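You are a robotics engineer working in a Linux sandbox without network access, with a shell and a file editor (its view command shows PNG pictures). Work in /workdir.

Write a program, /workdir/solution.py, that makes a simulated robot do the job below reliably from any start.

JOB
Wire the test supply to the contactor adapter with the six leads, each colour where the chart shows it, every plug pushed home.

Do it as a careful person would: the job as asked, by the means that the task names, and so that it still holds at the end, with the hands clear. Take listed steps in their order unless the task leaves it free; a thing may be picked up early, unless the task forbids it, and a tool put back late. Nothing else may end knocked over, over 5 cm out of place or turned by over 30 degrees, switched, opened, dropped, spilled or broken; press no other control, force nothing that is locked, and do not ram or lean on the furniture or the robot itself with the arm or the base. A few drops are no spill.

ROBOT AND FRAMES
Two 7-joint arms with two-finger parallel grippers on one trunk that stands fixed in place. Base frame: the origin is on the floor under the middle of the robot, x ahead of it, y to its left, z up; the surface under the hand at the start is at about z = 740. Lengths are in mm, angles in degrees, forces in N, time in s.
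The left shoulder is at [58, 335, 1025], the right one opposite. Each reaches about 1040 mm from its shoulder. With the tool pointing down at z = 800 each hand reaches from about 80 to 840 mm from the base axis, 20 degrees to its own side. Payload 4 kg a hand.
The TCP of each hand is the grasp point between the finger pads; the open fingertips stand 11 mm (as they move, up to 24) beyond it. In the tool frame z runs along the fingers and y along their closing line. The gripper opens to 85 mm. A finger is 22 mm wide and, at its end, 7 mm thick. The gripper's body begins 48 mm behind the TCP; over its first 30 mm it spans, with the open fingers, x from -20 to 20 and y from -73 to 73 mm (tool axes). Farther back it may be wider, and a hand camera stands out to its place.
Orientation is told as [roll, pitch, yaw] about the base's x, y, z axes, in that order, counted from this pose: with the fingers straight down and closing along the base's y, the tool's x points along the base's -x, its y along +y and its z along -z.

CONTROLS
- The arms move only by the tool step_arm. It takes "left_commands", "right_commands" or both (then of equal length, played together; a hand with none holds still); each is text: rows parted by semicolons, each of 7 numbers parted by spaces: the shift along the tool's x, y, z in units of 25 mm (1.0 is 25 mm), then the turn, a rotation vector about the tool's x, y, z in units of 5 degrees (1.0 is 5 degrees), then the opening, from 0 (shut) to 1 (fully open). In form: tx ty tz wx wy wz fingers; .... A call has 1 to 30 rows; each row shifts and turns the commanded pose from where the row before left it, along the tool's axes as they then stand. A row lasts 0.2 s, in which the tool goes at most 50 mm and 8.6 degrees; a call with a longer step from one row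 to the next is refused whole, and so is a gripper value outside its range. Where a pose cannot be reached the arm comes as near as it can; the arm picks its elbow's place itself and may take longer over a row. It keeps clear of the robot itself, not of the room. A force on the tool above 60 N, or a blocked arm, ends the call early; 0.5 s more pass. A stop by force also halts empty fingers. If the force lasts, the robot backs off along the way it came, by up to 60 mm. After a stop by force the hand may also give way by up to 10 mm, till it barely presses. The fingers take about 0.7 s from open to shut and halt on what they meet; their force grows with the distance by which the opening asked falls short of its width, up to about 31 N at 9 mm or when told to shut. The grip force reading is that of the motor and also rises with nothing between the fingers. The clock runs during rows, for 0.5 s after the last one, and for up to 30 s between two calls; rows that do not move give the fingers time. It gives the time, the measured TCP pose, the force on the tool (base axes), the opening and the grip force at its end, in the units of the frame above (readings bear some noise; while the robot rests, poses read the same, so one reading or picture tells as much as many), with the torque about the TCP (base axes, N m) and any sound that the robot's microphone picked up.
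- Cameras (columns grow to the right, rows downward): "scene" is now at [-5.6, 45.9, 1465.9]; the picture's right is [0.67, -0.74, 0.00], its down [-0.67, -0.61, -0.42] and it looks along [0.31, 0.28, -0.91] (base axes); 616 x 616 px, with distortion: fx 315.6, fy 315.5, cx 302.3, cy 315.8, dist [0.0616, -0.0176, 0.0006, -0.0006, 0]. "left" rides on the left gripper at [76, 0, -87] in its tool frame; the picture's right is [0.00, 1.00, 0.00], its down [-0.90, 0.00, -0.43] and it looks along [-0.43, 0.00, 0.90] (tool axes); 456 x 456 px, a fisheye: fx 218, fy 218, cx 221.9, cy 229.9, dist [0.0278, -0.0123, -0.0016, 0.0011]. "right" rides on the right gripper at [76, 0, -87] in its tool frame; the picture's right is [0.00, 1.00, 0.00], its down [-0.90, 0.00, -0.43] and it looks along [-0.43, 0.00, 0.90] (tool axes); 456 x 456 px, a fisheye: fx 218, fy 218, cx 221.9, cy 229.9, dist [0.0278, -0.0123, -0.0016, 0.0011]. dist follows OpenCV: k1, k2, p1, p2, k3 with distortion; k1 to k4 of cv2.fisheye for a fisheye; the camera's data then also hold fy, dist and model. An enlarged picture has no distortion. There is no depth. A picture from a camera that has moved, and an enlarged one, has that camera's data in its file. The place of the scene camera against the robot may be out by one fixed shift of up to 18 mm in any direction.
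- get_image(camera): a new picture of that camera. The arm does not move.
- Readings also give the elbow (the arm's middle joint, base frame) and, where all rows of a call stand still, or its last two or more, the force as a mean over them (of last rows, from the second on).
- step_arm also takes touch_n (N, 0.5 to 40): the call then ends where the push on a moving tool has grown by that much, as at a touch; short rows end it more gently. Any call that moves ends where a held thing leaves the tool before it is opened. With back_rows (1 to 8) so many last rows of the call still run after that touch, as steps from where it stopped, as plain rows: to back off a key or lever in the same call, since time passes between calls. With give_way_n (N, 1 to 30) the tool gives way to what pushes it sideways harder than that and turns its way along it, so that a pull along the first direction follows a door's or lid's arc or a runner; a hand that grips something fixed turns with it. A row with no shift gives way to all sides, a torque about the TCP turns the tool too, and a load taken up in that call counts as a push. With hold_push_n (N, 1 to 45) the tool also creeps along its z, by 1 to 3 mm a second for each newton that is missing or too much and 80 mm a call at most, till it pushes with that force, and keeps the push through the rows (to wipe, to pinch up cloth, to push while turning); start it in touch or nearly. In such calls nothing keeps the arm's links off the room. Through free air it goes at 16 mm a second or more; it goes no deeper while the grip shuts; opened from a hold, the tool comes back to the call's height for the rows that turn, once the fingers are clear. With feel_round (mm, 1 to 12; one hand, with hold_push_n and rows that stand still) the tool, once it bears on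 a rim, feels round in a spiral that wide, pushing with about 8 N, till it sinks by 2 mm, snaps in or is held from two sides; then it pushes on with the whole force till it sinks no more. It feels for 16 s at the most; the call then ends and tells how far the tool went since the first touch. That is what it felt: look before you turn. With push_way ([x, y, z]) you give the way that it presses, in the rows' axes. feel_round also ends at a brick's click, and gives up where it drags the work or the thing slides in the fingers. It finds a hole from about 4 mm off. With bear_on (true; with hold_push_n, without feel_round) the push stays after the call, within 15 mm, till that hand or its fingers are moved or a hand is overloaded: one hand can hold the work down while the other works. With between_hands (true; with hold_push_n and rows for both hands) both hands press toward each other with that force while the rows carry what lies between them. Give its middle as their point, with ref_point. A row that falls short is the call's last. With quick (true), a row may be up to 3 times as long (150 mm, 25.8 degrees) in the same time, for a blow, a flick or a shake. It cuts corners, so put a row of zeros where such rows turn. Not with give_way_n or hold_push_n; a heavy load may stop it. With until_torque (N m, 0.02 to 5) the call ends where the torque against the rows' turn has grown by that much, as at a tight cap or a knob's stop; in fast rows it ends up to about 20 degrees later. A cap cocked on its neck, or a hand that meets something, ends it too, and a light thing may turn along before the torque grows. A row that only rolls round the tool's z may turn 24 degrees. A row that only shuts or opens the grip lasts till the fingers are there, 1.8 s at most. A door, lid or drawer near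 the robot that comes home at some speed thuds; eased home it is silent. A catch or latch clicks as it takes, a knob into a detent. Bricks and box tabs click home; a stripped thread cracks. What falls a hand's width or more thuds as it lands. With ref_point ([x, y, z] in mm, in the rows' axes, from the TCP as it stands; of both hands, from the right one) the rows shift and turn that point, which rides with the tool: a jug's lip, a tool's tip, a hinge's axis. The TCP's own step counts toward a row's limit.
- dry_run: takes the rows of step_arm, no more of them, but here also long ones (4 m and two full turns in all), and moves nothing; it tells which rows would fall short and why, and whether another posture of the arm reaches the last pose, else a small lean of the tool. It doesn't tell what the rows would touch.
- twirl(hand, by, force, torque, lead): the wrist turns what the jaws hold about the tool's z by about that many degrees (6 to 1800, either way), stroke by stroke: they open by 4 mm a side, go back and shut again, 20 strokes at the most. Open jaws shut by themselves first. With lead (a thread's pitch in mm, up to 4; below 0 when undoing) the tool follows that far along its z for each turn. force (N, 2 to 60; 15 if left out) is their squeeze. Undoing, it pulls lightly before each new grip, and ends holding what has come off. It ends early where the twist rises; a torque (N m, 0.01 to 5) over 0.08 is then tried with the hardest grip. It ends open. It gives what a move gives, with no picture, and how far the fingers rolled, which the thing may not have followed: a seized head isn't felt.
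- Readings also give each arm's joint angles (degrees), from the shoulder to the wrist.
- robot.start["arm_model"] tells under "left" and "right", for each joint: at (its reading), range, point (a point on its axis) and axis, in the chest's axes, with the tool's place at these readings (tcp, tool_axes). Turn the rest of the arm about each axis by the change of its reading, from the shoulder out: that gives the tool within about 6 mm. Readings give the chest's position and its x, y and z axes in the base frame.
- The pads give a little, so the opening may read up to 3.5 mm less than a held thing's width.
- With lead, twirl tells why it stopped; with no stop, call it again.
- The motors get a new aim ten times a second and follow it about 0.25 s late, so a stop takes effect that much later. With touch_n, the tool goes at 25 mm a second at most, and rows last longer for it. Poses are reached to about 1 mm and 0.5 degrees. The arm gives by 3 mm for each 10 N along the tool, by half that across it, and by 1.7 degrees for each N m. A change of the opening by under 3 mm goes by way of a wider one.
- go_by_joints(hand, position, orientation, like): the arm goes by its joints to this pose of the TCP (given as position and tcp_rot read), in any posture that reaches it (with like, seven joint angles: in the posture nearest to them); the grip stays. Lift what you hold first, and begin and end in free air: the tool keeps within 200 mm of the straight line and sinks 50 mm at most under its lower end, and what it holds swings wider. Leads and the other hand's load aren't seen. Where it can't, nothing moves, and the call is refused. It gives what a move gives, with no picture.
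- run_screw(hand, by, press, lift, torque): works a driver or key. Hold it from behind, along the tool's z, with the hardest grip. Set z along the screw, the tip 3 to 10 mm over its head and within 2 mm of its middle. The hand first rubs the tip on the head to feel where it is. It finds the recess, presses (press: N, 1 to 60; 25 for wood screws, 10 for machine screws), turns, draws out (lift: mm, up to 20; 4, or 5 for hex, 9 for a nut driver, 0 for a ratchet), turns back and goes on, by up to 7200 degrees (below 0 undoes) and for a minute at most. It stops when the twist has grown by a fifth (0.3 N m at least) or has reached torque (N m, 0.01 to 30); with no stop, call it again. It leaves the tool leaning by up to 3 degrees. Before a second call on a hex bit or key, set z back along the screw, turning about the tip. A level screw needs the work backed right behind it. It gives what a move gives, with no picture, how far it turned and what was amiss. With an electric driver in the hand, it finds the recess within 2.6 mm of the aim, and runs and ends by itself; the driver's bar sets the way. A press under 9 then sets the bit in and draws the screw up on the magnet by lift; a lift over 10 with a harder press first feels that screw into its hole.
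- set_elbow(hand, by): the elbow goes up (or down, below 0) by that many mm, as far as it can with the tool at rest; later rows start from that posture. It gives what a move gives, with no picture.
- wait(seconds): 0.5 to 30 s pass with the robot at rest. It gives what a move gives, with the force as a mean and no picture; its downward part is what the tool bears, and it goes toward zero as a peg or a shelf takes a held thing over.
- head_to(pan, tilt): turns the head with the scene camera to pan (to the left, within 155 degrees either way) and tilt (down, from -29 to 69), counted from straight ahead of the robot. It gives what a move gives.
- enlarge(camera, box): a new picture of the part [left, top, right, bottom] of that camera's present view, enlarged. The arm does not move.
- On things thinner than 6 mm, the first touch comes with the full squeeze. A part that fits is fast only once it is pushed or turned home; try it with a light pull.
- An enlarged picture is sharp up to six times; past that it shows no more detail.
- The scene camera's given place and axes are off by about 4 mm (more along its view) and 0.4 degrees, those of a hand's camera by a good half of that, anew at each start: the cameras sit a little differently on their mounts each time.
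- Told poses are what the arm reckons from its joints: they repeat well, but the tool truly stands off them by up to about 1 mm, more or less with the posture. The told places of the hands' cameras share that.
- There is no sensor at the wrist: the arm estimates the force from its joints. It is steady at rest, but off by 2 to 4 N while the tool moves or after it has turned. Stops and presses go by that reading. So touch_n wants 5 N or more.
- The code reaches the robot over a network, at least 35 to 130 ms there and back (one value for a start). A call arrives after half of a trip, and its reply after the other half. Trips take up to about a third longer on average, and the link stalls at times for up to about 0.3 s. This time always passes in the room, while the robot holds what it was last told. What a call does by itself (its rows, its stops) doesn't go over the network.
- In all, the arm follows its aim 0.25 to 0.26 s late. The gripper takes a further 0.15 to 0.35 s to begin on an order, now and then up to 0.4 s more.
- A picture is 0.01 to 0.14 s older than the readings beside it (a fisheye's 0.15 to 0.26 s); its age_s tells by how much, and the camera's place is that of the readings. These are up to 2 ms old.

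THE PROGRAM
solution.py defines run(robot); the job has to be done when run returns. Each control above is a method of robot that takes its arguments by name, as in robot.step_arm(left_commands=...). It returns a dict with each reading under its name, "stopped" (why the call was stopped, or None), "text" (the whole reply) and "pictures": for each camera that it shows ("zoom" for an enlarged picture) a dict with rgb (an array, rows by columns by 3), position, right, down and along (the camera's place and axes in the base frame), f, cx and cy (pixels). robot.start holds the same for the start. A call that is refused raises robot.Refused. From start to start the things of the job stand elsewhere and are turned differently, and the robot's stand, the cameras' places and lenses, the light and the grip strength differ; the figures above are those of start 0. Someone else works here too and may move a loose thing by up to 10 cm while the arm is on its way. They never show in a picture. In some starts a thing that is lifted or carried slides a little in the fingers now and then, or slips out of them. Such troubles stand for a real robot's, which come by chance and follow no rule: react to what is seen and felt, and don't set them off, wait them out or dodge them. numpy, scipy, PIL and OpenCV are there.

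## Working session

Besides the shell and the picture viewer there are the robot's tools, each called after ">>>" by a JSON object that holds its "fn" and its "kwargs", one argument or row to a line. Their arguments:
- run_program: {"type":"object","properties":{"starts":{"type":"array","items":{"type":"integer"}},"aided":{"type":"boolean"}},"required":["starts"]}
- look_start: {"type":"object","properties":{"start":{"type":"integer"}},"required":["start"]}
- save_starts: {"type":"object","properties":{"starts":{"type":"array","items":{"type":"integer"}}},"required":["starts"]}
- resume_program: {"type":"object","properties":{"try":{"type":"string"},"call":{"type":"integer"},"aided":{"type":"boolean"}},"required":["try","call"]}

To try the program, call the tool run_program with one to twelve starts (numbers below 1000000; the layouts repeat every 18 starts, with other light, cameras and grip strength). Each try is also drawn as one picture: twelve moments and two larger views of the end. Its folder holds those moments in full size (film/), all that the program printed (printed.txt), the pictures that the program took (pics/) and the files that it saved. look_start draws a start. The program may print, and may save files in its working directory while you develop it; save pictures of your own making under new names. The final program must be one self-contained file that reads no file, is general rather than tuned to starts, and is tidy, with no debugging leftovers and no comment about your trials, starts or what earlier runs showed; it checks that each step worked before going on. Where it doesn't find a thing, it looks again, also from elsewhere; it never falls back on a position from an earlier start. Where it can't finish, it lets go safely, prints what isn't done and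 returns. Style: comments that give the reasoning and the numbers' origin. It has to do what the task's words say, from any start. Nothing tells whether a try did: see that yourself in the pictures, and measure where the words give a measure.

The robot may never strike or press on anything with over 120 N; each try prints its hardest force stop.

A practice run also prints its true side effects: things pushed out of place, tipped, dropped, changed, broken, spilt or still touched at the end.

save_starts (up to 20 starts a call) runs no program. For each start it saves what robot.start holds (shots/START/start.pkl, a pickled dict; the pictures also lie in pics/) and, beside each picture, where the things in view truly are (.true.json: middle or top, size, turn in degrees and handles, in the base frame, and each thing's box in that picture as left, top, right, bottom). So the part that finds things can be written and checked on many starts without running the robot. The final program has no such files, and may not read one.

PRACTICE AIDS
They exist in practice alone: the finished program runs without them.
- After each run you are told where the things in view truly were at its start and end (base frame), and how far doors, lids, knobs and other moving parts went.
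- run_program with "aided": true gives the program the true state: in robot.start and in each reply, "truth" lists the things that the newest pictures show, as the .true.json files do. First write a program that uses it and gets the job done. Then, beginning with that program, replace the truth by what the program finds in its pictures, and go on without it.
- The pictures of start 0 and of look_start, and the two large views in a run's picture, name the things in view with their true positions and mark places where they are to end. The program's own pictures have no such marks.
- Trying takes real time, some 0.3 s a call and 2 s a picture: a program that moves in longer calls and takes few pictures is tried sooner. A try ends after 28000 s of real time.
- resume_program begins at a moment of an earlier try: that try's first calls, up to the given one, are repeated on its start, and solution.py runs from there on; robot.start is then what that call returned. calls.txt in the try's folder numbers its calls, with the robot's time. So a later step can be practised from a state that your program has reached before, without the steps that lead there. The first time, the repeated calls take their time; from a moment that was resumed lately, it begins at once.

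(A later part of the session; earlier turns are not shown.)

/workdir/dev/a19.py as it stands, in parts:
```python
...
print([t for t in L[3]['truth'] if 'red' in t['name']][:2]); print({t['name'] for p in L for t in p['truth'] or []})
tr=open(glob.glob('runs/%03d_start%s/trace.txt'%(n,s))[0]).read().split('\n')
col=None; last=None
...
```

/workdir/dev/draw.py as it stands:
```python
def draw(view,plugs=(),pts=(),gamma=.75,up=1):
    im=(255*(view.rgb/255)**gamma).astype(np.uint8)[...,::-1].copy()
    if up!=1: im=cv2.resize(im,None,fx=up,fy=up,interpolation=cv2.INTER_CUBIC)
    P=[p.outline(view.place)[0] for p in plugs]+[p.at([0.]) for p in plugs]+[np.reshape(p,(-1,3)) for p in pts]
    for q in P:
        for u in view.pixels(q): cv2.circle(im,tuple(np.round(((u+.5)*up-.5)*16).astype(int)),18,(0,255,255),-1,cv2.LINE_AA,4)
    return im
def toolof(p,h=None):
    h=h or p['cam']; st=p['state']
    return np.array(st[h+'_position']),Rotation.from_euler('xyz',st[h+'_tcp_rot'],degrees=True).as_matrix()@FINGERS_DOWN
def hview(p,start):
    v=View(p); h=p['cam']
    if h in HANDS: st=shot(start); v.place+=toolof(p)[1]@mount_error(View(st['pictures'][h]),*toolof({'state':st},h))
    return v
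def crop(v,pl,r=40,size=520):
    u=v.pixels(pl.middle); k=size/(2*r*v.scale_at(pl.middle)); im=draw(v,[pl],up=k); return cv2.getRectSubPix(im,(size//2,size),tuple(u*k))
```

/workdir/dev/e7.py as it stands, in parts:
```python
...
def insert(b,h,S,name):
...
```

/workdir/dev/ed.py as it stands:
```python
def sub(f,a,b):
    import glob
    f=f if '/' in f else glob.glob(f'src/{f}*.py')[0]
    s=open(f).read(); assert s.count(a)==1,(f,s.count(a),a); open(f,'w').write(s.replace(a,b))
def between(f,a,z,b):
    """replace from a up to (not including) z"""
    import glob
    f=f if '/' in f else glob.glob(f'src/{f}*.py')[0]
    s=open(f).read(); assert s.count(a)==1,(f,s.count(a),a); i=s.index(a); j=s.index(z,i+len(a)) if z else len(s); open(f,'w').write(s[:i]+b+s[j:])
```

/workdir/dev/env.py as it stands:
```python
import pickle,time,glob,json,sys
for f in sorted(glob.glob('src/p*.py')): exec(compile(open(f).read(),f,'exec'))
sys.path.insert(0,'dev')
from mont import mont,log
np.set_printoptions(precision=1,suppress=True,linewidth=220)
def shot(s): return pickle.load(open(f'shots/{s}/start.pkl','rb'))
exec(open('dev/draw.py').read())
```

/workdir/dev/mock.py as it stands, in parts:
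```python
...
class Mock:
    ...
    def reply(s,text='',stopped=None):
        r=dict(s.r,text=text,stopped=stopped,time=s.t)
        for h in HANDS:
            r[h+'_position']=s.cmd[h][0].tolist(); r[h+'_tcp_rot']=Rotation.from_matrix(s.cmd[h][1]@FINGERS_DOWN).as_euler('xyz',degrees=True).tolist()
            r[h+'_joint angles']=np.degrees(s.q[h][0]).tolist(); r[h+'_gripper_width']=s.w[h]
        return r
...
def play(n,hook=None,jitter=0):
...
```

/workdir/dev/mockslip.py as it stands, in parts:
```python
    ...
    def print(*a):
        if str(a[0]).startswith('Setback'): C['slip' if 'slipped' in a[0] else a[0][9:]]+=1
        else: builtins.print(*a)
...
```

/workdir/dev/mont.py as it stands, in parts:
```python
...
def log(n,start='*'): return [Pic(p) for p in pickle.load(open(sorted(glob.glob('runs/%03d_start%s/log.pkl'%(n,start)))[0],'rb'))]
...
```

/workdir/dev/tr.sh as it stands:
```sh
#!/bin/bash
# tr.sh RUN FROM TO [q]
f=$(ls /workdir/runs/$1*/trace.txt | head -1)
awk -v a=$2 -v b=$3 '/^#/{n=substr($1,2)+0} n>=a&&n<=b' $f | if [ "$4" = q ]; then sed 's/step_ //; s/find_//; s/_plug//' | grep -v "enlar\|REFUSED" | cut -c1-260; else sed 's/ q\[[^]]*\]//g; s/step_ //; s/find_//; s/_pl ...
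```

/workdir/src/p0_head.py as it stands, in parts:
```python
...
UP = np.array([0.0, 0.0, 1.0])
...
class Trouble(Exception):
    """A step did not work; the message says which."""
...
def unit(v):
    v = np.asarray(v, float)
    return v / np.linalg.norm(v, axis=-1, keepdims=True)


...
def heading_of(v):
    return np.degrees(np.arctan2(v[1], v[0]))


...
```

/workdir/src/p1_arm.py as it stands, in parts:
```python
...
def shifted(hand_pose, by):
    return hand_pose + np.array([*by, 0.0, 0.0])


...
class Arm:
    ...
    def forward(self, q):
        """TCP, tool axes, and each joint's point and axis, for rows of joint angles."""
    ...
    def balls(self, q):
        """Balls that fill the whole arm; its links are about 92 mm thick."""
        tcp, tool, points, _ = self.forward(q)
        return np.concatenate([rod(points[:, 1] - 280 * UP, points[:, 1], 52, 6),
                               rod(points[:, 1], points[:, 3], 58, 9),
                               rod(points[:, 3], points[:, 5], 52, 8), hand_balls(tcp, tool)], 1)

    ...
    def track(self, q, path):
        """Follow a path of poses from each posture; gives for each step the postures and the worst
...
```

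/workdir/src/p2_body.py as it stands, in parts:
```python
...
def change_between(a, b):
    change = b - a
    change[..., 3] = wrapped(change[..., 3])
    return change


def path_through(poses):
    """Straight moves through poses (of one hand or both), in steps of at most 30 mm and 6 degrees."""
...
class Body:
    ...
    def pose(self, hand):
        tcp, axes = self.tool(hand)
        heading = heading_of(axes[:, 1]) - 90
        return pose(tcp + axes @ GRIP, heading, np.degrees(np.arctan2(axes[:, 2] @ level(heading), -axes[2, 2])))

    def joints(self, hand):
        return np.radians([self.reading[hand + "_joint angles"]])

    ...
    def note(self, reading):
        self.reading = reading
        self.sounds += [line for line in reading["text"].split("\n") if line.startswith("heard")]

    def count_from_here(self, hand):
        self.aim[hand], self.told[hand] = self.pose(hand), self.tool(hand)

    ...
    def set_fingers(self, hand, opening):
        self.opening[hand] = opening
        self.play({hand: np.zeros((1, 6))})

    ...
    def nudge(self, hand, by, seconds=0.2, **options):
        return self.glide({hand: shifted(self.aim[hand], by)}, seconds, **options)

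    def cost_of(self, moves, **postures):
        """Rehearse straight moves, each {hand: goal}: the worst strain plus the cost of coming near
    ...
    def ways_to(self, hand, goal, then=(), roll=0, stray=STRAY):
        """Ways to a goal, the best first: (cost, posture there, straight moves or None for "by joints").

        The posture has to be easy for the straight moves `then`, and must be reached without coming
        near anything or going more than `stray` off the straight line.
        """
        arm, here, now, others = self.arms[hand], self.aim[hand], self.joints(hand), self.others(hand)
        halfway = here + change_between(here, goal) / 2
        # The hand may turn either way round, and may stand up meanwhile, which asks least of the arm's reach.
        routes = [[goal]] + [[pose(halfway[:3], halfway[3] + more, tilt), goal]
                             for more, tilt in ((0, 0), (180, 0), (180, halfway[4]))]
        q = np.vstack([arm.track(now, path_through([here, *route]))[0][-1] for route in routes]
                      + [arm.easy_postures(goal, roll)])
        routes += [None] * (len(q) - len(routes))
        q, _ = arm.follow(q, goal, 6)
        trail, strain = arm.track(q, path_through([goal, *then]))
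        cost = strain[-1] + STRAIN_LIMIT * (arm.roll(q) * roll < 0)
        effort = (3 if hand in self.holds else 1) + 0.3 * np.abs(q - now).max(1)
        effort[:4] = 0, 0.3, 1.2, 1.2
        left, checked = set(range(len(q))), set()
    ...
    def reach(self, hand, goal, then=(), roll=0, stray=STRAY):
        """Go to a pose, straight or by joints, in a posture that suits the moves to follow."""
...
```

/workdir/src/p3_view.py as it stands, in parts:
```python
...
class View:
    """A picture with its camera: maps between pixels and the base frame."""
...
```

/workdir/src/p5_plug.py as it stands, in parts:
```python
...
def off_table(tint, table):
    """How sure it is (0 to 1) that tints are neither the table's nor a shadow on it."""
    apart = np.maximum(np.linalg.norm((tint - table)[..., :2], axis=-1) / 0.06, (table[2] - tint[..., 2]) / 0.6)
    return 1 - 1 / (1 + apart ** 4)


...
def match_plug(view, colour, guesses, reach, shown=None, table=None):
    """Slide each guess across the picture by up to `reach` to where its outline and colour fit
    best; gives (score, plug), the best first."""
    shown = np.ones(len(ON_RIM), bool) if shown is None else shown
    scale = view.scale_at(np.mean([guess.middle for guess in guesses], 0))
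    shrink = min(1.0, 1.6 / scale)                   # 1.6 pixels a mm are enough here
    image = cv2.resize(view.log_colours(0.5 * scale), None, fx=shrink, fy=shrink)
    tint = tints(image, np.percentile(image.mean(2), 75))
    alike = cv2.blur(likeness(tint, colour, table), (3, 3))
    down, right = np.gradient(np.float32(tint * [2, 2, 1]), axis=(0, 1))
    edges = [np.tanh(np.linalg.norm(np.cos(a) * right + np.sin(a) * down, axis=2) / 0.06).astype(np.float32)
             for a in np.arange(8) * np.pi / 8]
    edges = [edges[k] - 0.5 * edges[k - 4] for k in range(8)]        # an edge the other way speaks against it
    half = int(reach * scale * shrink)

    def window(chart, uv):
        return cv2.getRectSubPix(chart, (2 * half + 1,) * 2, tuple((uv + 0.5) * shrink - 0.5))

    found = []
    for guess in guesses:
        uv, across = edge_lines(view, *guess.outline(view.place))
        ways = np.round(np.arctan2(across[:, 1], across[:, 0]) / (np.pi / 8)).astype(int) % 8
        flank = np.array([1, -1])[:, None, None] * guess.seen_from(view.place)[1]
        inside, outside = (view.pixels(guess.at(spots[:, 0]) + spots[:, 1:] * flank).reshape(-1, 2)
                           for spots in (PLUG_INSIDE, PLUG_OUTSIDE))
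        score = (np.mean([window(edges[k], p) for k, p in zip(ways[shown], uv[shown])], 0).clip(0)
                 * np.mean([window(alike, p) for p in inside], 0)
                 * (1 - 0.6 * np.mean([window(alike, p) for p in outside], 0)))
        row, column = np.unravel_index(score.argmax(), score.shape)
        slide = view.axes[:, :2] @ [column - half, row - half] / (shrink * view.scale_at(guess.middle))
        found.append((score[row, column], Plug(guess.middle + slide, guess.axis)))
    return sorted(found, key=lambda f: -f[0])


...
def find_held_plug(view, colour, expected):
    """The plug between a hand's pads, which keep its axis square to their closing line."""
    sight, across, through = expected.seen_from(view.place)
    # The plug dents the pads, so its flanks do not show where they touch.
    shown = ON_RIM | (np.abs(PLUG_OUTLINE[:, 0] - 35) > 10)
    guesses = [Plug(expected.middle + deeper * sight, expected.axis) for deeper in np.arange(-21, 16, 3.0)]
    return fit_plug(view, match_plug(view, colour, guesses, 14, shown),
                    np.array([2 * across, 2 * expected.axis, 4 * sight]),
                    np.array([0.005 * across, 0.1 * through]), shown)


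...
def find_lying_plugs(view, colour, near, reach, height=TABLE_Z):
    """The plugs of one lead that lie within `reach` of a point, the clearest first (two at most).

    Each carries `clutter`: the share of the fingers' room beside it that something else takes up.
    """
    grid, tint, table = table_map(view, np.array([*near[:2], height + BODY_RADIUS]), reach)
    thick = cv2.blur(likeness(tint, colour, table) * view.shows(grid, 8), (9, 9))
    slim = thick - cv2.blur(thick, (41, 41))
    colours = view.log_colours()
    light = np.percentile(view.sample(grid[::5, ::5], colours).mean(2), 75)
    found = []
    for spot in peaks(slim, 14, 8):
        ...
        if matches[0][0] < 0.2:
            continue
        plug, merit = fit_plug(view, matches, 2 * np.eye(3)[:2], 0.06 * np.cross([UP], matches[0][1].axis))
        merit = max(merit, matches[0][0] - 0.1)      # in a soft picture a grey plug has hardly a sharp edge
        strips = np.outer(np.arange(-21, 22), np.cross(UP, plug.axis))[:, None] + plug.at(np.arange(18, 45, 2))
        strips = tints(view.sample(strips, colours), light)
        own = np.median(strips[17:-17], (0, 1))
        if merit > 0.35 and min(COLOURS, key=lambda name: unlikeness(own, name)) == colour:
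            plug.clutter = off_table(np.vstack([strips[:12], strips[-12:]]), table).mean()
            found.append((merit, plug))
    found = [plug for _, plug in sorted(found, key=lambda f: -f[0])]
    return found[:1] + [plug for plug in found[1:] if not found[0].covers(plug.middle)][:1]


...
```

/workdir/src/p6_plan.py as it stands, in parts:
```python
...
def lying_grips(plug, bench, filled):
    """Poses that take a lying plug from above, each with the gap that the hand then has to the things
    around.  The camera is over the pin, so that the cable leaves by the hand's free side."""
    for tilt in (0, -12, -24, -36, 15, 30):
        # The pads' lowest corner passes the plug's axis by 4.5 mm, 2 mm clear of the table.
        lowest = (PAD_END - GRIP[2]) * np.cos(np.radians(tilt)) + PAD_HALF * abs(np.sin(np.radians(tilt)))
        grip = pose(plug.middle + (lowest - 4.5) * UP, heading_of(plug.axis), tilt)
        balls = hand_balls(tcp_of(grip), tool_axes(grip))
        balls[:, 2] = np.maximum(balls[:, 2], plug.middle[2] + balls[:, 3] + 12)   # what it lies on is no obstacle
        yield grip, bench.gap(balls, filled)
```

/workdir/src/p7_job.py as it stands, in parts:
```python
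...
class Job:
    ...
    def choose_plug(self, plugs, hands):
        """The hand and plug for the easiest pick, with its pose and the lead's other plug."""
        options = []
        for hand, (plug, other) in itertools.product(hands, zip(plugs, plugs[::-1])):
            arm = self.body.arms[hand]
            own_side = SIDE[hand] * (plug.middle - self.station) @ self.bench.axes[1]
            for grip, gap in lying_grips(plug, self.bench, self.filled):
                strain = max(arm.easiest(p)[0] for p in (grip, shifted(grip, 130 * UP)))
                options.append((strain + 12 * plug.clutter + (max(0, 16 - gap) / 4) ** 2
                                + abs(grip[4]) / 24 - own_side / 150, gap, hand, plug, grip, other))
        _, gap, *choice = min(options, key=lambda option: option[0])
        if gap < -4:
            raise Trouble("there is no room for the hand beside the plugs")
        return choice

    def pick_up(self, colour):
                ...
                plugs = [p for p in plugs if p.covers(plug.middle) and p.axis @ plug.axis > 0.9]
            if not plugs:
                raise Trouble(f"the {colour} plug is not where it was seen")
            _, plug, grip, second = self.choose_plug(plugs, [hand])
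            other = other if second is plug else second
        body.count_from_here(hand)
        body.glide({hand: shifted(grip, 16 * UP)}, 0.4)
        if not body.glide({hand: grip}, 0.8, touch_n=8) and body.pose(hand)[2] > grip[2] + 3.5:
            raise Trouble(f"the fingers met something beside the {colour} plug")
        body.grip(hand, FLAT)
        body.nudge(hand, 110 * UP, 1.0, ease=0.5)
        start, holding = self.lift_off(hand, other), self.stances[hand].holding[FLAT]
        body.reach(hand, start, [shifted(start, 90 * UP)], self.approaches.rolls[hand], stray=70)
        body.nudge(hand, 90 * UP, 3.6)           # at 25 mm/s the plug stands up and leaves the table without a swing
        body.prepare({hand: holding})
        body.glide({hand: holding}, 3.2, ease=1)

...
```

>>> {"fn": "resume_program", "kwargs": {
  "try": "026_start34",
  "call": 468,
  "aided": true
}}

```text
start 34: the program ran to its end; ended at 770 s after 16 calls; force stops 0; side effects: none; picture: runs/028_start34/film.png
truly, at the start (base frame, mm): red lead middle [306.0, 235.0, 743.0]; red plug middle [403.0, 286.0, 746.0], turned -74.0 degrees; red plug middle [415.0, 244.0, 746.0], turned -74.0 degrees; grey lead middle [250.0, 86.0, 744.0]; grey plug middle [324.0, 166.0, 746.0], turned -55.0 degrees; grey plug middle [352.0, 129.0, 746.0], turned -55.0 degrees; green lead middle [281.0, 79.0, 744.0]; green plug middle [391.0, 80.0, 746.0], turned -101.0 degrees; green plug middle [383.0, 36.0, 746.0], turned -100.0 degrees; brown lead middle [292.0, -78.0, 743.0]; brown plug middle [395.0, -41.0, 746.0], turned -82.0 degrees; brown plug middle [401.0, -84.0, 746.0], turned -82.0 degrees; blue lead middle [291.0, -124.0, 746.0]; blue plug middle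 [394.0, -112.0, 747.0], turned 104.0 degrees; blue plug middle [391.0, -153.0, 746.0], turned 67.0 degrees; black lead middle [283.0, -212.0, 743.0]
truly, at the end (base frame, mm): red lead middle [561.0, -48.0, 862.0]; red plug middle [507.0, 26.0, 800.0], turned -101.0 degrees; red plug middle [507.0, -126.0, 800.0], turned -114.0 degrees; grey lead middle [614.0, -29.0, 863.0]; grey plug middle [557.0, 26.0, 800.0], turned -105.0 degrees; grey plug middle [557.0, -84.0, 800.0], turned -94.0 degrees; green lead middle [459.0, 24.0, 863.0]; green plug middle [507.0, -42.0, 800.0], turned -51.0 degrees; green plug middle [507.0, 68.0, 801.0], turned -135.0 degrees; brown lead middle [595.0, 46.0, 846.0]; brown plug middle [557.0, -42.0, 800.0], turned -97.0 degrees; brown plug middle [557.0, 110.0, 800.0], turned -53.0 degrees; blue lead middle [532.0, 14.0, 830.0]; blue plug middle [507.0, 110.0, 800.0], turned 132.0 degrees; blue plug middle [509.0, -83.0, 810.0], turned 96.0 degrees; black lead middle [606.0, -36.0, 854.0]
False [0.0, 0.8, -2.4] 0.0]
chest position: [0.2, 0.2, 1024.9]
chest axes: [[1.0, 0.0, -0.0001], [0.0, 1.0, 0.0], [0.0001, 0.0, 1.0]]
head pan, tilt: [12.1, 62.6]
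stopped in row 2 (left hand): the force on the tool changed by as much as was asked; the commanded pose now lies on the row's line, as far along as the tool got
True
True [1.8, -0.8, -2.4]
True [-1.1, 0.3, -0.3]
True [0.1, -1.2, -0.7]
True [-0.2, 0.8, 0.5]
[]
```

```bash
cd /workdir; python3 dev/mont.py 28 "'pics'" 3 400; dev/tr.sh 028 0 99 | grep -v get_i
```

```text
#4 [755.7] nudge<run | l [471.2,67.7,854.8] [-40,0] F[0.2,-0.4,0.2] w23.5
#6 [758.2] nudge<run | l [462.1,68.8,883.1] [-40,0] F[0.0,0.8,-2.4] w23.1 !! stopped in row 2 (left hand): the force on the tool changed by as much as was asked; the comm
#8 [759.6] nudge<run | l [465.6,68.1,868.6] [-40,0] F[-1.5,0.4,0.8] w23.5
#9 [761.9] nudge<run | l [461.2,107.8,868.1] [-40,0] F[1.8,-0.8,-2.4] w23.5
#11 [764.3] nudge<run | l [456.4,148.0,868.7] [-40,0] F[-1.1,0.3,-0.3] w23.5
#13 [766.7] nudge<run | l [451.0,187.4,868.3] [-40,0] F[0.1,-1.2,-0.7] w23.5
#15 [770.0] nudge<run | l [446.8,187.6,929.0] [-40,0] F[-0.2,0.8,0.5] w23.5
```

View /workdir/tmp/a.png

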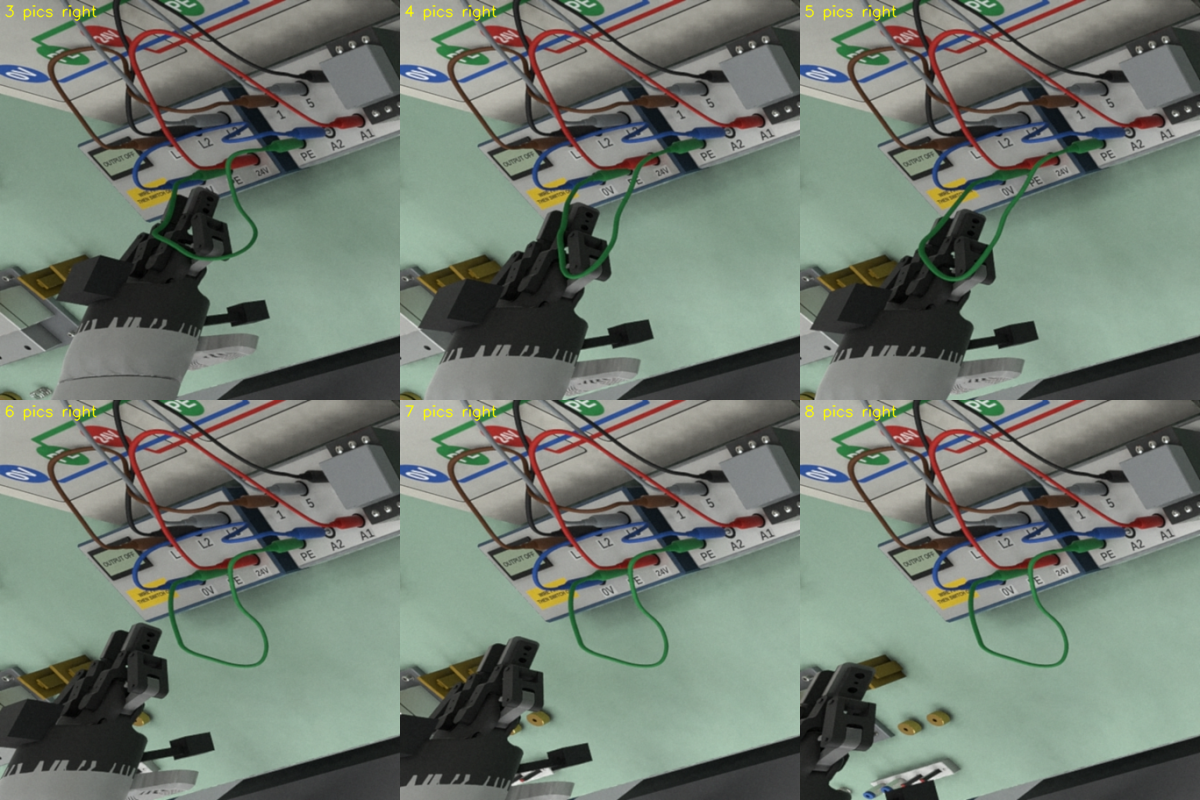

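```bash
cd /workdir && cat > dev/a20.py <<'E'
import sys,re,glob; sys.path.insert(0,'dev')
from mont import *
for n,s in eval(sys.argv[1]):
    L=log(n,s); tr=open(glob.glob('runs/%03d_start%s/trace.txt'%(n,s))[0]).read().split('\n')
    col=None; done=set(); last={}; out=[]; prev=''
    for l in tr:
        if l.startswith('====='): col=l.split()[1]; done.add(col)
        if l.startswith('#'): prev=l
        if l.startswith('#') and int(l.split()[0][1:])>470: break
        m=re.search(r'held_plug.*vs expected \[(.*?)\]',l)
        if m and 'line_up' in prev and np.linalg.norm(np.array(m[1].split(),float))>2: out.append(f'slide {prev.split()[0]} {col} {m[1]}')
        if re.search(r' pic\d+$',l):
            p=L[int(l.split()[-1][3:])]
            for t in p['truth'] or []:
                c=t['name'].split()[0]
                if 'lead' in t['name'] and c not in done:
                    if c in last and np.linalg.norm(np.subtract(t['centre'],last[c]))>12: out.append(f'moved {c} {l.split()[0]} {p["tag"]}:{col} {np.subtract(t["centre"],last[c]).astype(int)}')
                    last[c]=t['centre']
    print(n,s,'; '.join(out))
E
python3 dev/a20.py "[(22,2),(23,12),(25,3),(25,14),(26,19),(26,35),(26,22),(26,34)]"
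```

```text
22 2 slide #114 grey  1.3 -1.4 -0.8
23 12 moved red #90 sight_hanging:grey [  19 -133    5]
25 3 moved red #85 sight_hanging:grey [ 94 -90   4]
25 14 slide #379 red  2.4  0.1 -0.7; slide #381 red -2.6 -0.2  1.1
26 19 slide #62 black  -3.4 -22.2   4.7; slide #252 brown  0.3 -0.7 -3.1
26 35 slide #57 black   3.5 -28.4   6.9
26 22 moved red #85 sight_hanging:grey [12 12 10]
26 34 moved green #108 sight_hanging:grey [61 83 11]; slide #140 grey  3.1 -0.2 -1.1; slide #142 grey -2.   0.1  1.1
```

```bash
cd /workdir && dev/tr.sh 026_start19 30 70 | grep "held\|line_up\|press\|hole"; dev/tr.sh 026_start35 25 66| grep "held\|line_up\|press\|hole"; grep -h "^#6[02] " runs/026_start19/trace.txt;  grep -h "^#5[57] " runs/026_start35/trace.txt
```

```text
      held black [565.2  60.5 837.5] ax [-0.02  0.    1.  ] merit 0.47 vs expected [-0.4  0.2 -0.2]
      held black [615.4 -89.1 851.3] ax [ 0.01 -0.03  1.  ] merit 0.50 vs expected [ 0.5 -1.8 -0.2]
#49 [86.2] line_up<hole | r [610.2,-77.5,839.4] [-40,-66] F[2.7,-1.6,-1.8] w13.2
      held black [614.  -86.7 819.4] ax [ 0.01 -0.02  1.  ] merit 0.62 vs expected [-0.2  0.4  0.2]
#51 [87.4] line_up<hole | r [610.9,-78.7,840.7] [-40,-66] F[2.1,0.0,-3.2] w13.2
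#52 [88.6] nudge<press | r [610.5,-78.7,831.5] [-40,-66] F[3.5,-2.3,2.3] w13.2
#53 [89.4] nudge<press | r [610.5,-78.8,831.5] [-40,-66] F[4.6,-2.0,-0.8] w13.2
#54 [91.0] nudge<press | r [610.4,-78.7,822.2] [-41,-67] F[-0.3,-4.0,12.7] w13.2 !! heard: snap
#55 [92.0] nudge<press | r [610.5,-78.9,822.3] [-40,-66] F[3.9,-1.8,-1.3] w13.2
      held black [746.3  30.5 856.2] ax [ 0.03 -0.06  1.  ] merit 0.25 vs expected [ -3.4 -22.2   4.7]
#63 [104.3] line_up<hole | l [747.1,55.3,838.9] [-40,-60] F[2.6,-5.4,-1.5] w12.3
      held black [751.4  50.1 819.4] ax [-0.01  0.01  1.  ] merit 0.53 vs expected [ 0.3 -0.4 -0.1]
#65 [105.5] line_up<hole | l [747.2,55.3,838.8] [-40,-60] F[2.8,-5.2,-1.6] w12.3
#66 [106.5] nudge<press | l [747.3,55.3,831.4] [-40,-60] F[1.0,-5.2,1.7] w12.3
#67 [108.0] nudge<press | l [747.3,55.1,831.5] [-40,-60] F[1.5,-3.7,-1.1] w12.3
#68 [109.6] nudge<press | l [747.3,55.2,820.8] [-40,-60] F[-3.7,-3.7,10.0] w12.3 !! heard: snap
#69 [110.4] nudge<press | l [747.3,55.1,820.9] [-40,-60] F[2.7,-6.8,-1.5] w12.3
      held black [ 578.2 -172.6  838. ] ax [-0.02  0.03  1.  ] merit 0.56 vs expected [-0.8  0.9 -1.7]
      held black [ 565.9 -174.5  837.6] ax [-0.   -0.01  1.  ] merit 0.49 vs expected [-1.2  0.7  0. ]
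      held black [ 612.6 -299.1  849.4] ax [-0.01 -0.    1.  ] merit 0.51 vs expected [ 1.1 -0.6 -0.1]
#44 [86.7] line_up<hole | r [608.0,-292.9,837.9] [-40,-69] F[-0.1,-1.1,0.6] w13.5
      held black [ 612.1 -300.   818.2] ax [-0.01  0.01  1.  ] merit 0.60 vs expected [-0.1  0.5  0.1]
#46 [87.8] line_up<hole | r [607.8,-294.1,839.9] [-40,-70] F[-0.2,-0.6,-0.3] w13.5
#47 [89.0] nudge<press | r [608.2,-295.1,830.8] [-40,-70] F[-0.2,-1.3,4.8] w13.5
#48 [89.8] nudge<press | r [608.3,-295.0,830.8] [-40,-70] F[0.2,-2.9,1.6] w13.5
#49 [91.4] nudge<press | r [608.1,-294.1,821.8] [-41,-70] F[-6.1,-2.2,20.5] w13.5 !! heard: snap
#50 [92.1] nudge<press | r [608.2,-294.4,821.9] [-40,-70] F[-0.2,-2.0,2.6] w13.5
      held black [ 762.3 -196.1  856.9] ax [ 0.04 -0.07  1.  ] merit 0.24 vs expected [  3.5 -28.4   6.9]
#58 [105.3] line_up<hole | l [755.2,-161.2,841.8] [-40,-61] F[-2.1,-0.4,1.6] w13.2
      held black [ 758.5 -168.3  820.5] ax [-0.02  0.04  1.  ] merit 0.57 vs expected [-0.4 -0.2  0.2]
#60 [106.5] line_up<hole | l [755.1,-161.4,841.8] [-40,-61] F[-1.8,0.3,2.4] w13.2
#61 [107.6] nudge<press | l [756.0,-161.2,833.3] [-40,-61] F[-0.5,-1.0,6.1] w13.2
#62 [108.4] nudge<press | l [756.0,-161.3,833.3] [-40,-61] F[0.6,-2.1,2.5] w13.2
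#63 [110.0] nudge<press | l [755.9,-160.9,823.3] [-41,-61] F[-3.9,1.1,11.9] w13.2 !! heard: snap
#64 [110.8] nudge<press | l [755.9,-161.1,823.4] [-40,-61] F[0.6,-3.7,1.8] w13.2
#60 [205|101.0] enlar sight_panel<connect pic18
#62 [210|102.7] enlar sight_held<line_up pic19
#55 [205|102.1] enlar sight_panel<connect pic17
#57 [210|103.8] enlar sight_held<line_up pic18
```

```bash
cd /workdir && cat dev/mock.py dev/a17.py | cut -c1-260
```

```text
"""kinematic mock: runs Job with stubbed vision on the saved layouts"""
exec(open('dev/env.py').read())
import os
def layout(s):
    f=f'tmp/layout{s}.pkl'
    if not os.path.exists(f):
        st=shot(s); T={}
        for cam in('scene','left','right'):
            t=json.load(open(f'shots/{s}/pics/000_{cam}.true.json')); t=t if isinstance(t,list) else t.get('things',t)
            for x in t: T[(x['name'],tuple(x.get('centre',[0])))]=x
        PM={0:((540,433),(546,272)),3:((531,381),(541,222)),14:((525,69),(531,-84)),16:((558,66),(558,-87)),11:((624,69),(639,-81)),13:((638,74),(639,-79)),1:((753,63),(640,-46)),2:((753,-66),(645,-185)),4:((750,-75),(640,-186)),5:((711,-102),(602,-223)),7:((7
        if s not in PM:
            c=spot_panels(View(st['pictures']['scene'])); a=c[0]; b=min(c[1:],key=lambda p:abs(np.linalg.norm(p.middle-a.middle)-155)+3*abs(a.local(p.middle)[0]))
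            PM[s]=sorted([a.middle[:2],b.middle[:2]],key=lambda m:-m[1]); print(s,PM[s])
        u=0 if s in(0,3,11,13,14,16) else -45
        pan=[([*m,785.],u) for m in PM[s]]
        plugs={c:[(np.array(x['centre'])-2*level(x['yaw']+90.),-level(x['yaw']+90.)) for x in T.values() if x['name']==c+' plug'] for c in COLOURS}
        for c in COLOURS:
            if len(plugs[c])<2:
                m=np.array([x['centre'] for x in T.values() if x['name']==c+' lead'][0]); m[2]=746.5
                plugs[c]=[(m+105*level(float(u))+k*level(u+90.),-level(float(u))) for k in(22,-22)]
        pickle.dump((pan,plugs),open(f,'wb'))
    return pickle.load(open(f,'rb'))
class Mock:
    class Refused(Exception): pass
    def __init__(s,n):
        s.start=shot(n); s.r=dict(s.start); chest=np.array(s.start['chest position'])
        s.arms={h:Arm(s.start['arm_model'][h],chest) for h in HANDS}; s.q={h:np.radians([s.start[h+'_joint angles']]) for h in HANDS}
        s.cmd={h:toolof({'state':s.start},h) for h in HANDS}; s.t=0; s.w={h:85. for h in HANDS}; s.worst={}; s.job=None; s.nj=0; s.pics=0; s.ev=[]; s.hook=None
        for h in HANDS: s.q[h]=s.arms[h].follow(s.q[h],s.p5(*s.cmd[h]),8)[0]
    def p5(s,tcp,ax):
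        hd=heading_of(ax[:,1])-90; return pose(tcp+ax@GRIP,hd,np.degrees(np.arctan2(ax[:,2]@level(hd),-ax[2,2])))
    def tag(s):
        f=sys._getframe(1); t=[]
        while f:
            if isinstance(f.f_locals.get('self'),Job): t.append(f.f_code.co_name+(':'+f.f_locals['colour'] if f.f_code.co_name=='wire' else ''))
            f=f.f_back
        return '<'.join(t)
    def audit(s,hands):
        B={h:s.arms[h].balls(s.q[h])[0] for h in HANDS}; vals={'arms':gap_between(*B.values())}; tag=s.tag()
        for h in hands:
            vals['-strain']=min(vals.get('-strain',0),-s.arms[h].strain(s.q[h])[0]); vals['mast']=min(vals.get('mast',999),gap_between(B[h],s.arms[h].mast))
            if s.job and s.job.bench and not tag.startswith(('press','plug_in','pull_out','find_hole','leave_plug','grip_seated','put_down')) and s.cmd[h][0][2]>780: vals['room']=min(vals.get('room',999),s.job.bench.gap(B[h][6:],s.job.filled))
        if s.job and len(s.job.body.holds)==2: vals['-span']=-np.linalg.norm(s.p5(*s.cmd['left'])[:3]-s.p5(*s.cmd['right'])[:3])
        for k,v in vals.items():
            if v<s.worst.get(k,(1e9,))[0]: s.worst[k]=(round(float(v),1),tag)
    def reply(s,text='',stopped=None):
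        r=dict(s.r,text=text,stopped=stopped,time=s.t)
        for h in HANDS:
            r[h+'_position']=s.cmd[h][0].tolist(); r[h+'_tcp_rot']=Rotation.from_matrix(s.cmd[h][1]@FINGERS_DOWN).as_euler('xyz',degrees=True).tolist()
            r[h+'_joint angles']=np.degrees(s.q[h][0]).tolist(); r[h+'_gripper_width']=s.w[h]
        return r
    def step_arm(s,**kw):
        rows={h:np.array([[float(v) for v in r.split()] for r in kw[h+'_commands'].split(';')]) for h in HANDS if h+'_commands' in kw}; text=''
        n=len(next(iter(rows.values()))); assert n<=30
        for i in range(n):
            for h,R in rows.items():
                assert np.linalg.norm(R[i,:3])*25<=50 and np.linalg.norm(R[i,3:6])*5<=8.6
                p,a=s.cmd[h]; s.cmd[h]=(p+a@R[i,:3]*25,a@Rotation.from_rotvec(R[i,3:6]*5,degrees=True).as_matrix())
                s.w[h]=R[i,6]*85 if R[i,6]>0 else (13. if s.w[h]>1 else 0.)
                mid=s.p5(p,a); mid=mid+change_between(mid,s.p5(*s.cmd[h]))/2
                s.q[h],_=s.arms[h].follow(s.q[h],mid,2); s.q[h],short=s.arms[h].follow(s.q[h],s.p5(*s.cmd[h]),4)
                if short[0]>3: s.ev.append('SHORT '+s.tag())
            if any(np.abs(R[i,:6]).max()>0 for R in rows.values()): s.audit(rows)
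            s.t+=.2
            if s.hook and s.hook(s): s.t+=.6; return s.reply('','stopped: slip')
        s.t+=.6
        if s.tag().startswith('press') and any(s.p5(*s.cmd[h])[2]<785+27 for h in rows): text='heard: snap'
        return s.reply(text)
    def go_by_joints(s,hand,position,orientation,like):
        q1=np.radians([like]); q0=s.q[hand]; s.nj+=1; s.t+=.7+np.degrees(np.abs(q1-q0).max())/20
        if s.job.body.holds.get(hand): s.ev.append(f'joints-holding {np.degrees(np.abs(q1-q0).max()):.0f} '+s.tag())
        for q in np.linspace(q0,q1,15):
            s.q[hand]=q; t,a=s.arms[hand].forward(q)[:2]; s.cmd[hand]=(t[0],a[0]); s.audit([hand])
        s.cmd[hand]=(np.array(position),Rotation.from_euler('xyz',orientation,degrees=True).as_matrix()@FINGERS_DOWN)
        return s.reply()
    def wait(s,seconds): s.t+=seconds; return s.reply()
    def head_to(s,**k): return s.reply()
    def get_image(s,camera): s.pics+=1; return {'pictures':{camera:s.start['pictures'][camera]}}
    def enlarge(s,camera,box): s.pics+=1; return {'pictures':{'zoom':s.start['pictures'][camera]}}
_reach=Body.reach
def reach_dbg(self,hand,goal,then=(),*a,**k):
    try: return _reach(self,hand,goal,then,*a,**k)
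    except NoWay:
        arm=self.arms[hand]; q=arm.postures(goal); own=[float(arm.easiest(p)[0]) for p in [goal,*then]]
        tr=arm.track(q,path_through([goal,*then]))[1][-1].min() if len(q) else None
        self.robot.ev.append(f"NOWAY {self.robot.tag()} {hand} from {self.aim[hand]} to {goal} q{np.degrees(self.joints(hand))[0].round()} static {np.array(own)} tracked {tr} straight {self.cost_of([{hand:goal}]):.1f} strain {arm.track(self.joints(hand),path_t
Body.reach=reach_dbg
_prep=Body.prepare
def prep_dbg(self,*moves):
    try: return _prep(self,*moves)
    except NoWay:
        self.robot.ev.append(f"NOPREP {self.robot.tag()} {self.cost_of(moves):.0f} "+' '.join(f"{h} {self.aim[h]}>{moves[-1][h]} q{np.degrees(self.joints(h))[0].round()} {self.arms[h].track(self.joints(h),path_through([self.aim[h]]+[m[h] for m in moves]))[1][-
Body.prepare=prep_dbg
def play(n,hook=None,jitter=0):
    pan,plugs=layout(n); G=globals(); rng=np.random.default_rng(jitter); d=np.r_[rng.uniform(-15,15,2),0]*(jitter>0)
    pan=[(np.array(m)+d,u) for m,u in pan]
    G['spot_panels']=lambda v:[Panel(*pan[0])]; G['find_panels']=lambda v,n:[Panel(*p) for p in pan]
    G['read_chart']=lambda v,b:{'left':['brown','black','grey','blue','green','red'],'right':['brown','grey','black','green','blue','red']}
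    def lying(v,c,near,reach,height=740):
        P=[Plug(p[0]+d,p[1]) for p in plugs[c] if np.abs(p[0]-near)[:2].max()<reach]
        for p in P: p.clutter=rng.uniform(0,.1)*(jitter>0)
        return P
    G['find_lying_plugs']=lying; G['find_hanging_plug']=lambda v,c,e,r:(Plug(e,UP),.7); G['find_held_plug']=lambda v,c,e:(e,.6); G['plug_rise']=lambda *a:0.; G['fit_panel']=lambda v,p,r:(p,6); G['mount_error']=lambda *a:np.zeros(3)
    m=Mock(n); m.hook=hook; j=Job(m); m.job=j; t0=time.time(); order=(); fail=0
    try:
        j.survey(); order=j.approaches.order(j.wiring)
        for c in order: j.wire(c)
        if len(j.filled)<12: raise Trouble('unfinished')
    except Trouble as e: print('  FAIL',e); fail=1
    print(n,f'{time.time()-t0:.0f}s cpu, sim {m.t:.0f}, joints {m.nj}, pics {m.pics}',' '.join(c[:4] for c in order),j.bench.local(j.station)[:2],[(round(t.catching[3]-j.bench.heading),round(t.holding[FLAT][3]-j.bench.heading)) for t in j.stances.values()],lis
    W={k:v for k,v in m.worst.items() if v[0]<{'arms':25,'-strain':-5,'mast':30,'room':8,'-span':-312}[k]}; W and print('    ',W)
    if m.ev: E=list(dict.fromkeys(m.ev));  [print('    ',e) for e in [e for e in E if e[0]!='j' and (fail or not e.startswith('NOWAY travel<catch'))][:2]]
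    return j,m
if __name__=='__main__':
    for n in eval(sys.argv[1]): layout(n)
    for n in eval(sys.argv[1]): play(n,jitter=int(sys.argv[2]) if len(sys.argv)>2 else 0); sys.stdout.flush()
__name__='x'
exec(open('dev/mock.py').read())
import collections
for n in eval(sys.argv[1]):
    j,m=play(n); b=j.body; rng=np.random.default_rng(n); fails=0; m.worst={}
    order=j.approaches.order(j.wiring); S=[j.socket_of(h,c) for c in order for h in HANDS]
    print([(c[:3],*[tuple(np.round(j.approaches.best(j.socket_of(h,c),S[:2*k]),1).tolist()) for h in HANDS]) for k,c in enumerate(order)])
    j.filled=set(); home=dict(m.q); cnt=0
    while cnt<int(sys.argv[2]):
        h=rng.choice(HANDS); arm=m.arms[h]
        p=pose(j.bench.point(rng.uniform(-250,0),rng.uniform(-150,150),rng.uniform(40,200)),j.bench.heading+rng.uniform(-70,70),rng.uniform(0,45))
        q=rng.uniform(arm.low,arm.high)[None]*0.8; q,short=arm.follow(q,p,40)
        if short[0]>1 or j.bench.gap(arm.balls(q)[0,6:])<15 or gap_between(arm.balls(q)[0],b.others(h))<15 or arm.forward(q)[2][0,3,2]<1150: continue
        cnt+=1
        def put(q):
            m.q[h]=q; t,a=arm.forward(q)[:2]; m.cmd[h]=(t[0],a[0]); b.note(m.reply()); b.count_from_here(h)
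        put(q)
        try: j.rest(h)
        except Trouble as e: fails+=1; print('  fail',h,p,np.degrees(q[0]).round(),'->',b.aim[h],np.degrees(m.q[h][0]).round())
        put(home[h])
    print(n,'fails',fails,{k:v[0] for k,v in m.worst.items()})
```

```bash
cd /workdir && cat > dev/a21.py <<'E'
__name__='x'
exec(open('dev/mock.py').read())
j,m=play(4); b=j.body; h='left'; arm=m.arms[h]
def put(q):
    m.q[h]=q; t,a=arm.forward(q)[:2]; m.cmd[h]=(t[0],a[0]); b.note(m.reply()); b.count_from_here(h)
put(np.radians([[13,55,2,52,-11,65,43.]]))
here=b.aim[h]; goal=pose([735,200,1032],-65,30); print(here)
hw=here+change_between(here,goal)/2
for name,route in dict(s=[goal],a=[pose(hw[:3],hw[3],0),goal],b=[pose(hw[:3],hw[3]+180,0),goal],c=[pose(hw[:3],hw[3]+180,hw[4]),goal],d=[pose(hw[:3]-[70,0,0],hw[3]+180,0),goal]).items():
    tr,st=arm.track(b.joints(h),path_through([here,*route])); print(name,st[-1],b.cost_of([{h:p} for p in route]),np.degrees(tr[:,0,3].min()))
E
python3 dev/a21.py | cut -c1-150
```

```text
4 19s cpu, sim 507, joints 3, pics 83 blac grey brow red gree blue [-110.    0.] [(-20, -20), (30, 30)] [-1, 1]
     {'room': (3.2, 'withdraw<leave_plug<plug_in<connect<next_step<wire:black')}
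[ 726.7  136.5  857.4 -231.1  -11.8]
s [384.6] 384.59446653924516 2.0
a [312.4] 312.3903359120802 2.0
b [1468.2] 1468.1747172779224 9.226418563027051
c [1005.] 1004.9868751230795 22.00961934825094
d [1172.8] 1172.7864954241024 42.6645046807094
```

```bash
cd /workdir && cat > tmp/e.py <<'E'
exec(open('dev/ed.py').read())
sub('p2','''        # The hand may turn either way round, and may stand up meanwhile, which asks least of the arm's reach.
        routes = [[goal]] + [[pose(halfway[:3], halfway[3] + more, tilt), goal]
                             for more, tilt in ((0, 0), (180, 0), (180, halfway[4]))]
''','''        # The hand may turn either way round.  That is easiest upright and within 590 mm of the shoulder.
        out = (halfway[:3] - arm.shoulder) * [1, 1, 0]
        easy = shifted(halfway, -max(0, np.linalg.norm(out) - 590) * unit(out)) * [1, 1, 1, 1, 0]
        about = np.array([0, 0, 0, 180, 0])
        routes = [[goal], [easy, goal], [easy + about, goal], [halfway + about, goal]]
''')
# held plug: the pads fix it sideways
sub('p5','''    """Slide each guess across the picture by up to `reach` to where its outline and colour fit
    best; gives (score, plug), the best first."""''','''    """Slide each guess over the picture by up to `reach` (one value, or sideways and up) to where its
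    outline and colour fit best; gives (score, plug), the best first."""''')
sub('p5','half = int(reach * scale * shrink)','half = (np.broadcast_to(reach, 2) * scale * shrink).astype(int)')
sub('p5','(2 * half + 1,) * 2,','(2 * half + 1).tolist(),')
sub('p5','[column - half, row - half]','([column, row] - half)')
sub('p5','match_plug(view, colour, guesses, 14, shown)','match_plug(view, colour, guesses, (6, 14), shown)')
sub('p5','''    Each carries `clutter`: the share of the fingers' room beside it that something else takes up.''','''    Each carries `clutter`: the share of a finger's room to its right and left that something else takes up.''')
sub('p5','''plug.clutter = off_table(np.vstack([strips[:12], strips[-12:]]), table).mean()''','''plug.clutter = off_table(np.stack([strips[:12], strips[-12:]]), table).mean((1, 2))''')
sub('p6','''    for tilt in (0, -12, -24, -36, 15, 30):
''','''    # The finger on a crowded side keeps close to the plug: 3.5 of its 5 mm of play may go.
    middle = plug.middle - 3.5 * np.tanh(4 * np.diff(plug.clutter)) * np.cross(UP, plug.axis)
    for tilt in (0, -12, -24, -36, 15, 30):
''')
sub('p6','grip = pose(plug.middle + (lowest','grip = pose(middle + (lowest')
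sub('p6','plug.middle[2] + balls[:, 3] + 12)   #','middle[2] + balls[:, 3] + 12)   #')
sub('p7','12 * plug.clutter +','12 * plug.clutter.mean() +')
sub('p7','''            raise Trouble(f"the fingers met something beside''','''            body.nudge(hand, -3.5 * UP)          # bearing on it, the opening fingers wipe it aside
            body.set_fingers(hand, 48)
            raise Trouble(f"the fingers met something beside''')
sub('dev/mock.py','p.clutter=rng.uniform(0,.1)*','p.clutter=rng.uniform(0,.1,2)*')
E
python3 tmp/e.py; cat > dev/a22.py <<'E'
exec(open('dev/env.py').read())
np.set_printoptions(precision=2)
L=log(26,34)
for i in (65,66,111,112,115):
    v=View(L[i]); P=find_lying_plugs(v,'green',np.array([365,62,746.]),75); print(i,[(p.middle,heading_of(p.axis).round(),p.clutter) for p in P])
E
python3 dev/a22.py; python3 dev/mont.py 26_34 "[0,109,130,-1]" 2 600
```

```text
65 [(array([381.76,  62.92, 746.5 ]), np.float64(110.0), array([0.01, 0.71], dtype=float32)), (array([359.04,  61.98, 746.5 ]), np.float64(106.0), array([0.7 , 0.01], dtype=float32))]
66 [(array([359.55,  59.97, 746.5 ]), np.float64(105.0), array([0.75, 0.02], dtype=float32)), (array([381.11,  63.48, 746.5 ]), np.float64(109.0), array([0.02, 0.77], dtype=float32))]
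111 [(array([360.03,  61.26, 746.5 ]), np.float64(105.0), array([0.31, 0.  ], dtype=float32)), (array([385.36,  68.71, 746.5 ]), np.float64(112.0), array([0.02, 0.38], dtype=float32))]
112 [(array([359.63,  59.6 , 746.5 ]), np.float64(105.0), array([0.35, 0.01], dtype=float32))]
115 [(array([358.77,  62.03, 746.5 ]), np.float64(106.0), array([0.35, 0.01], dtype=float32))]
```

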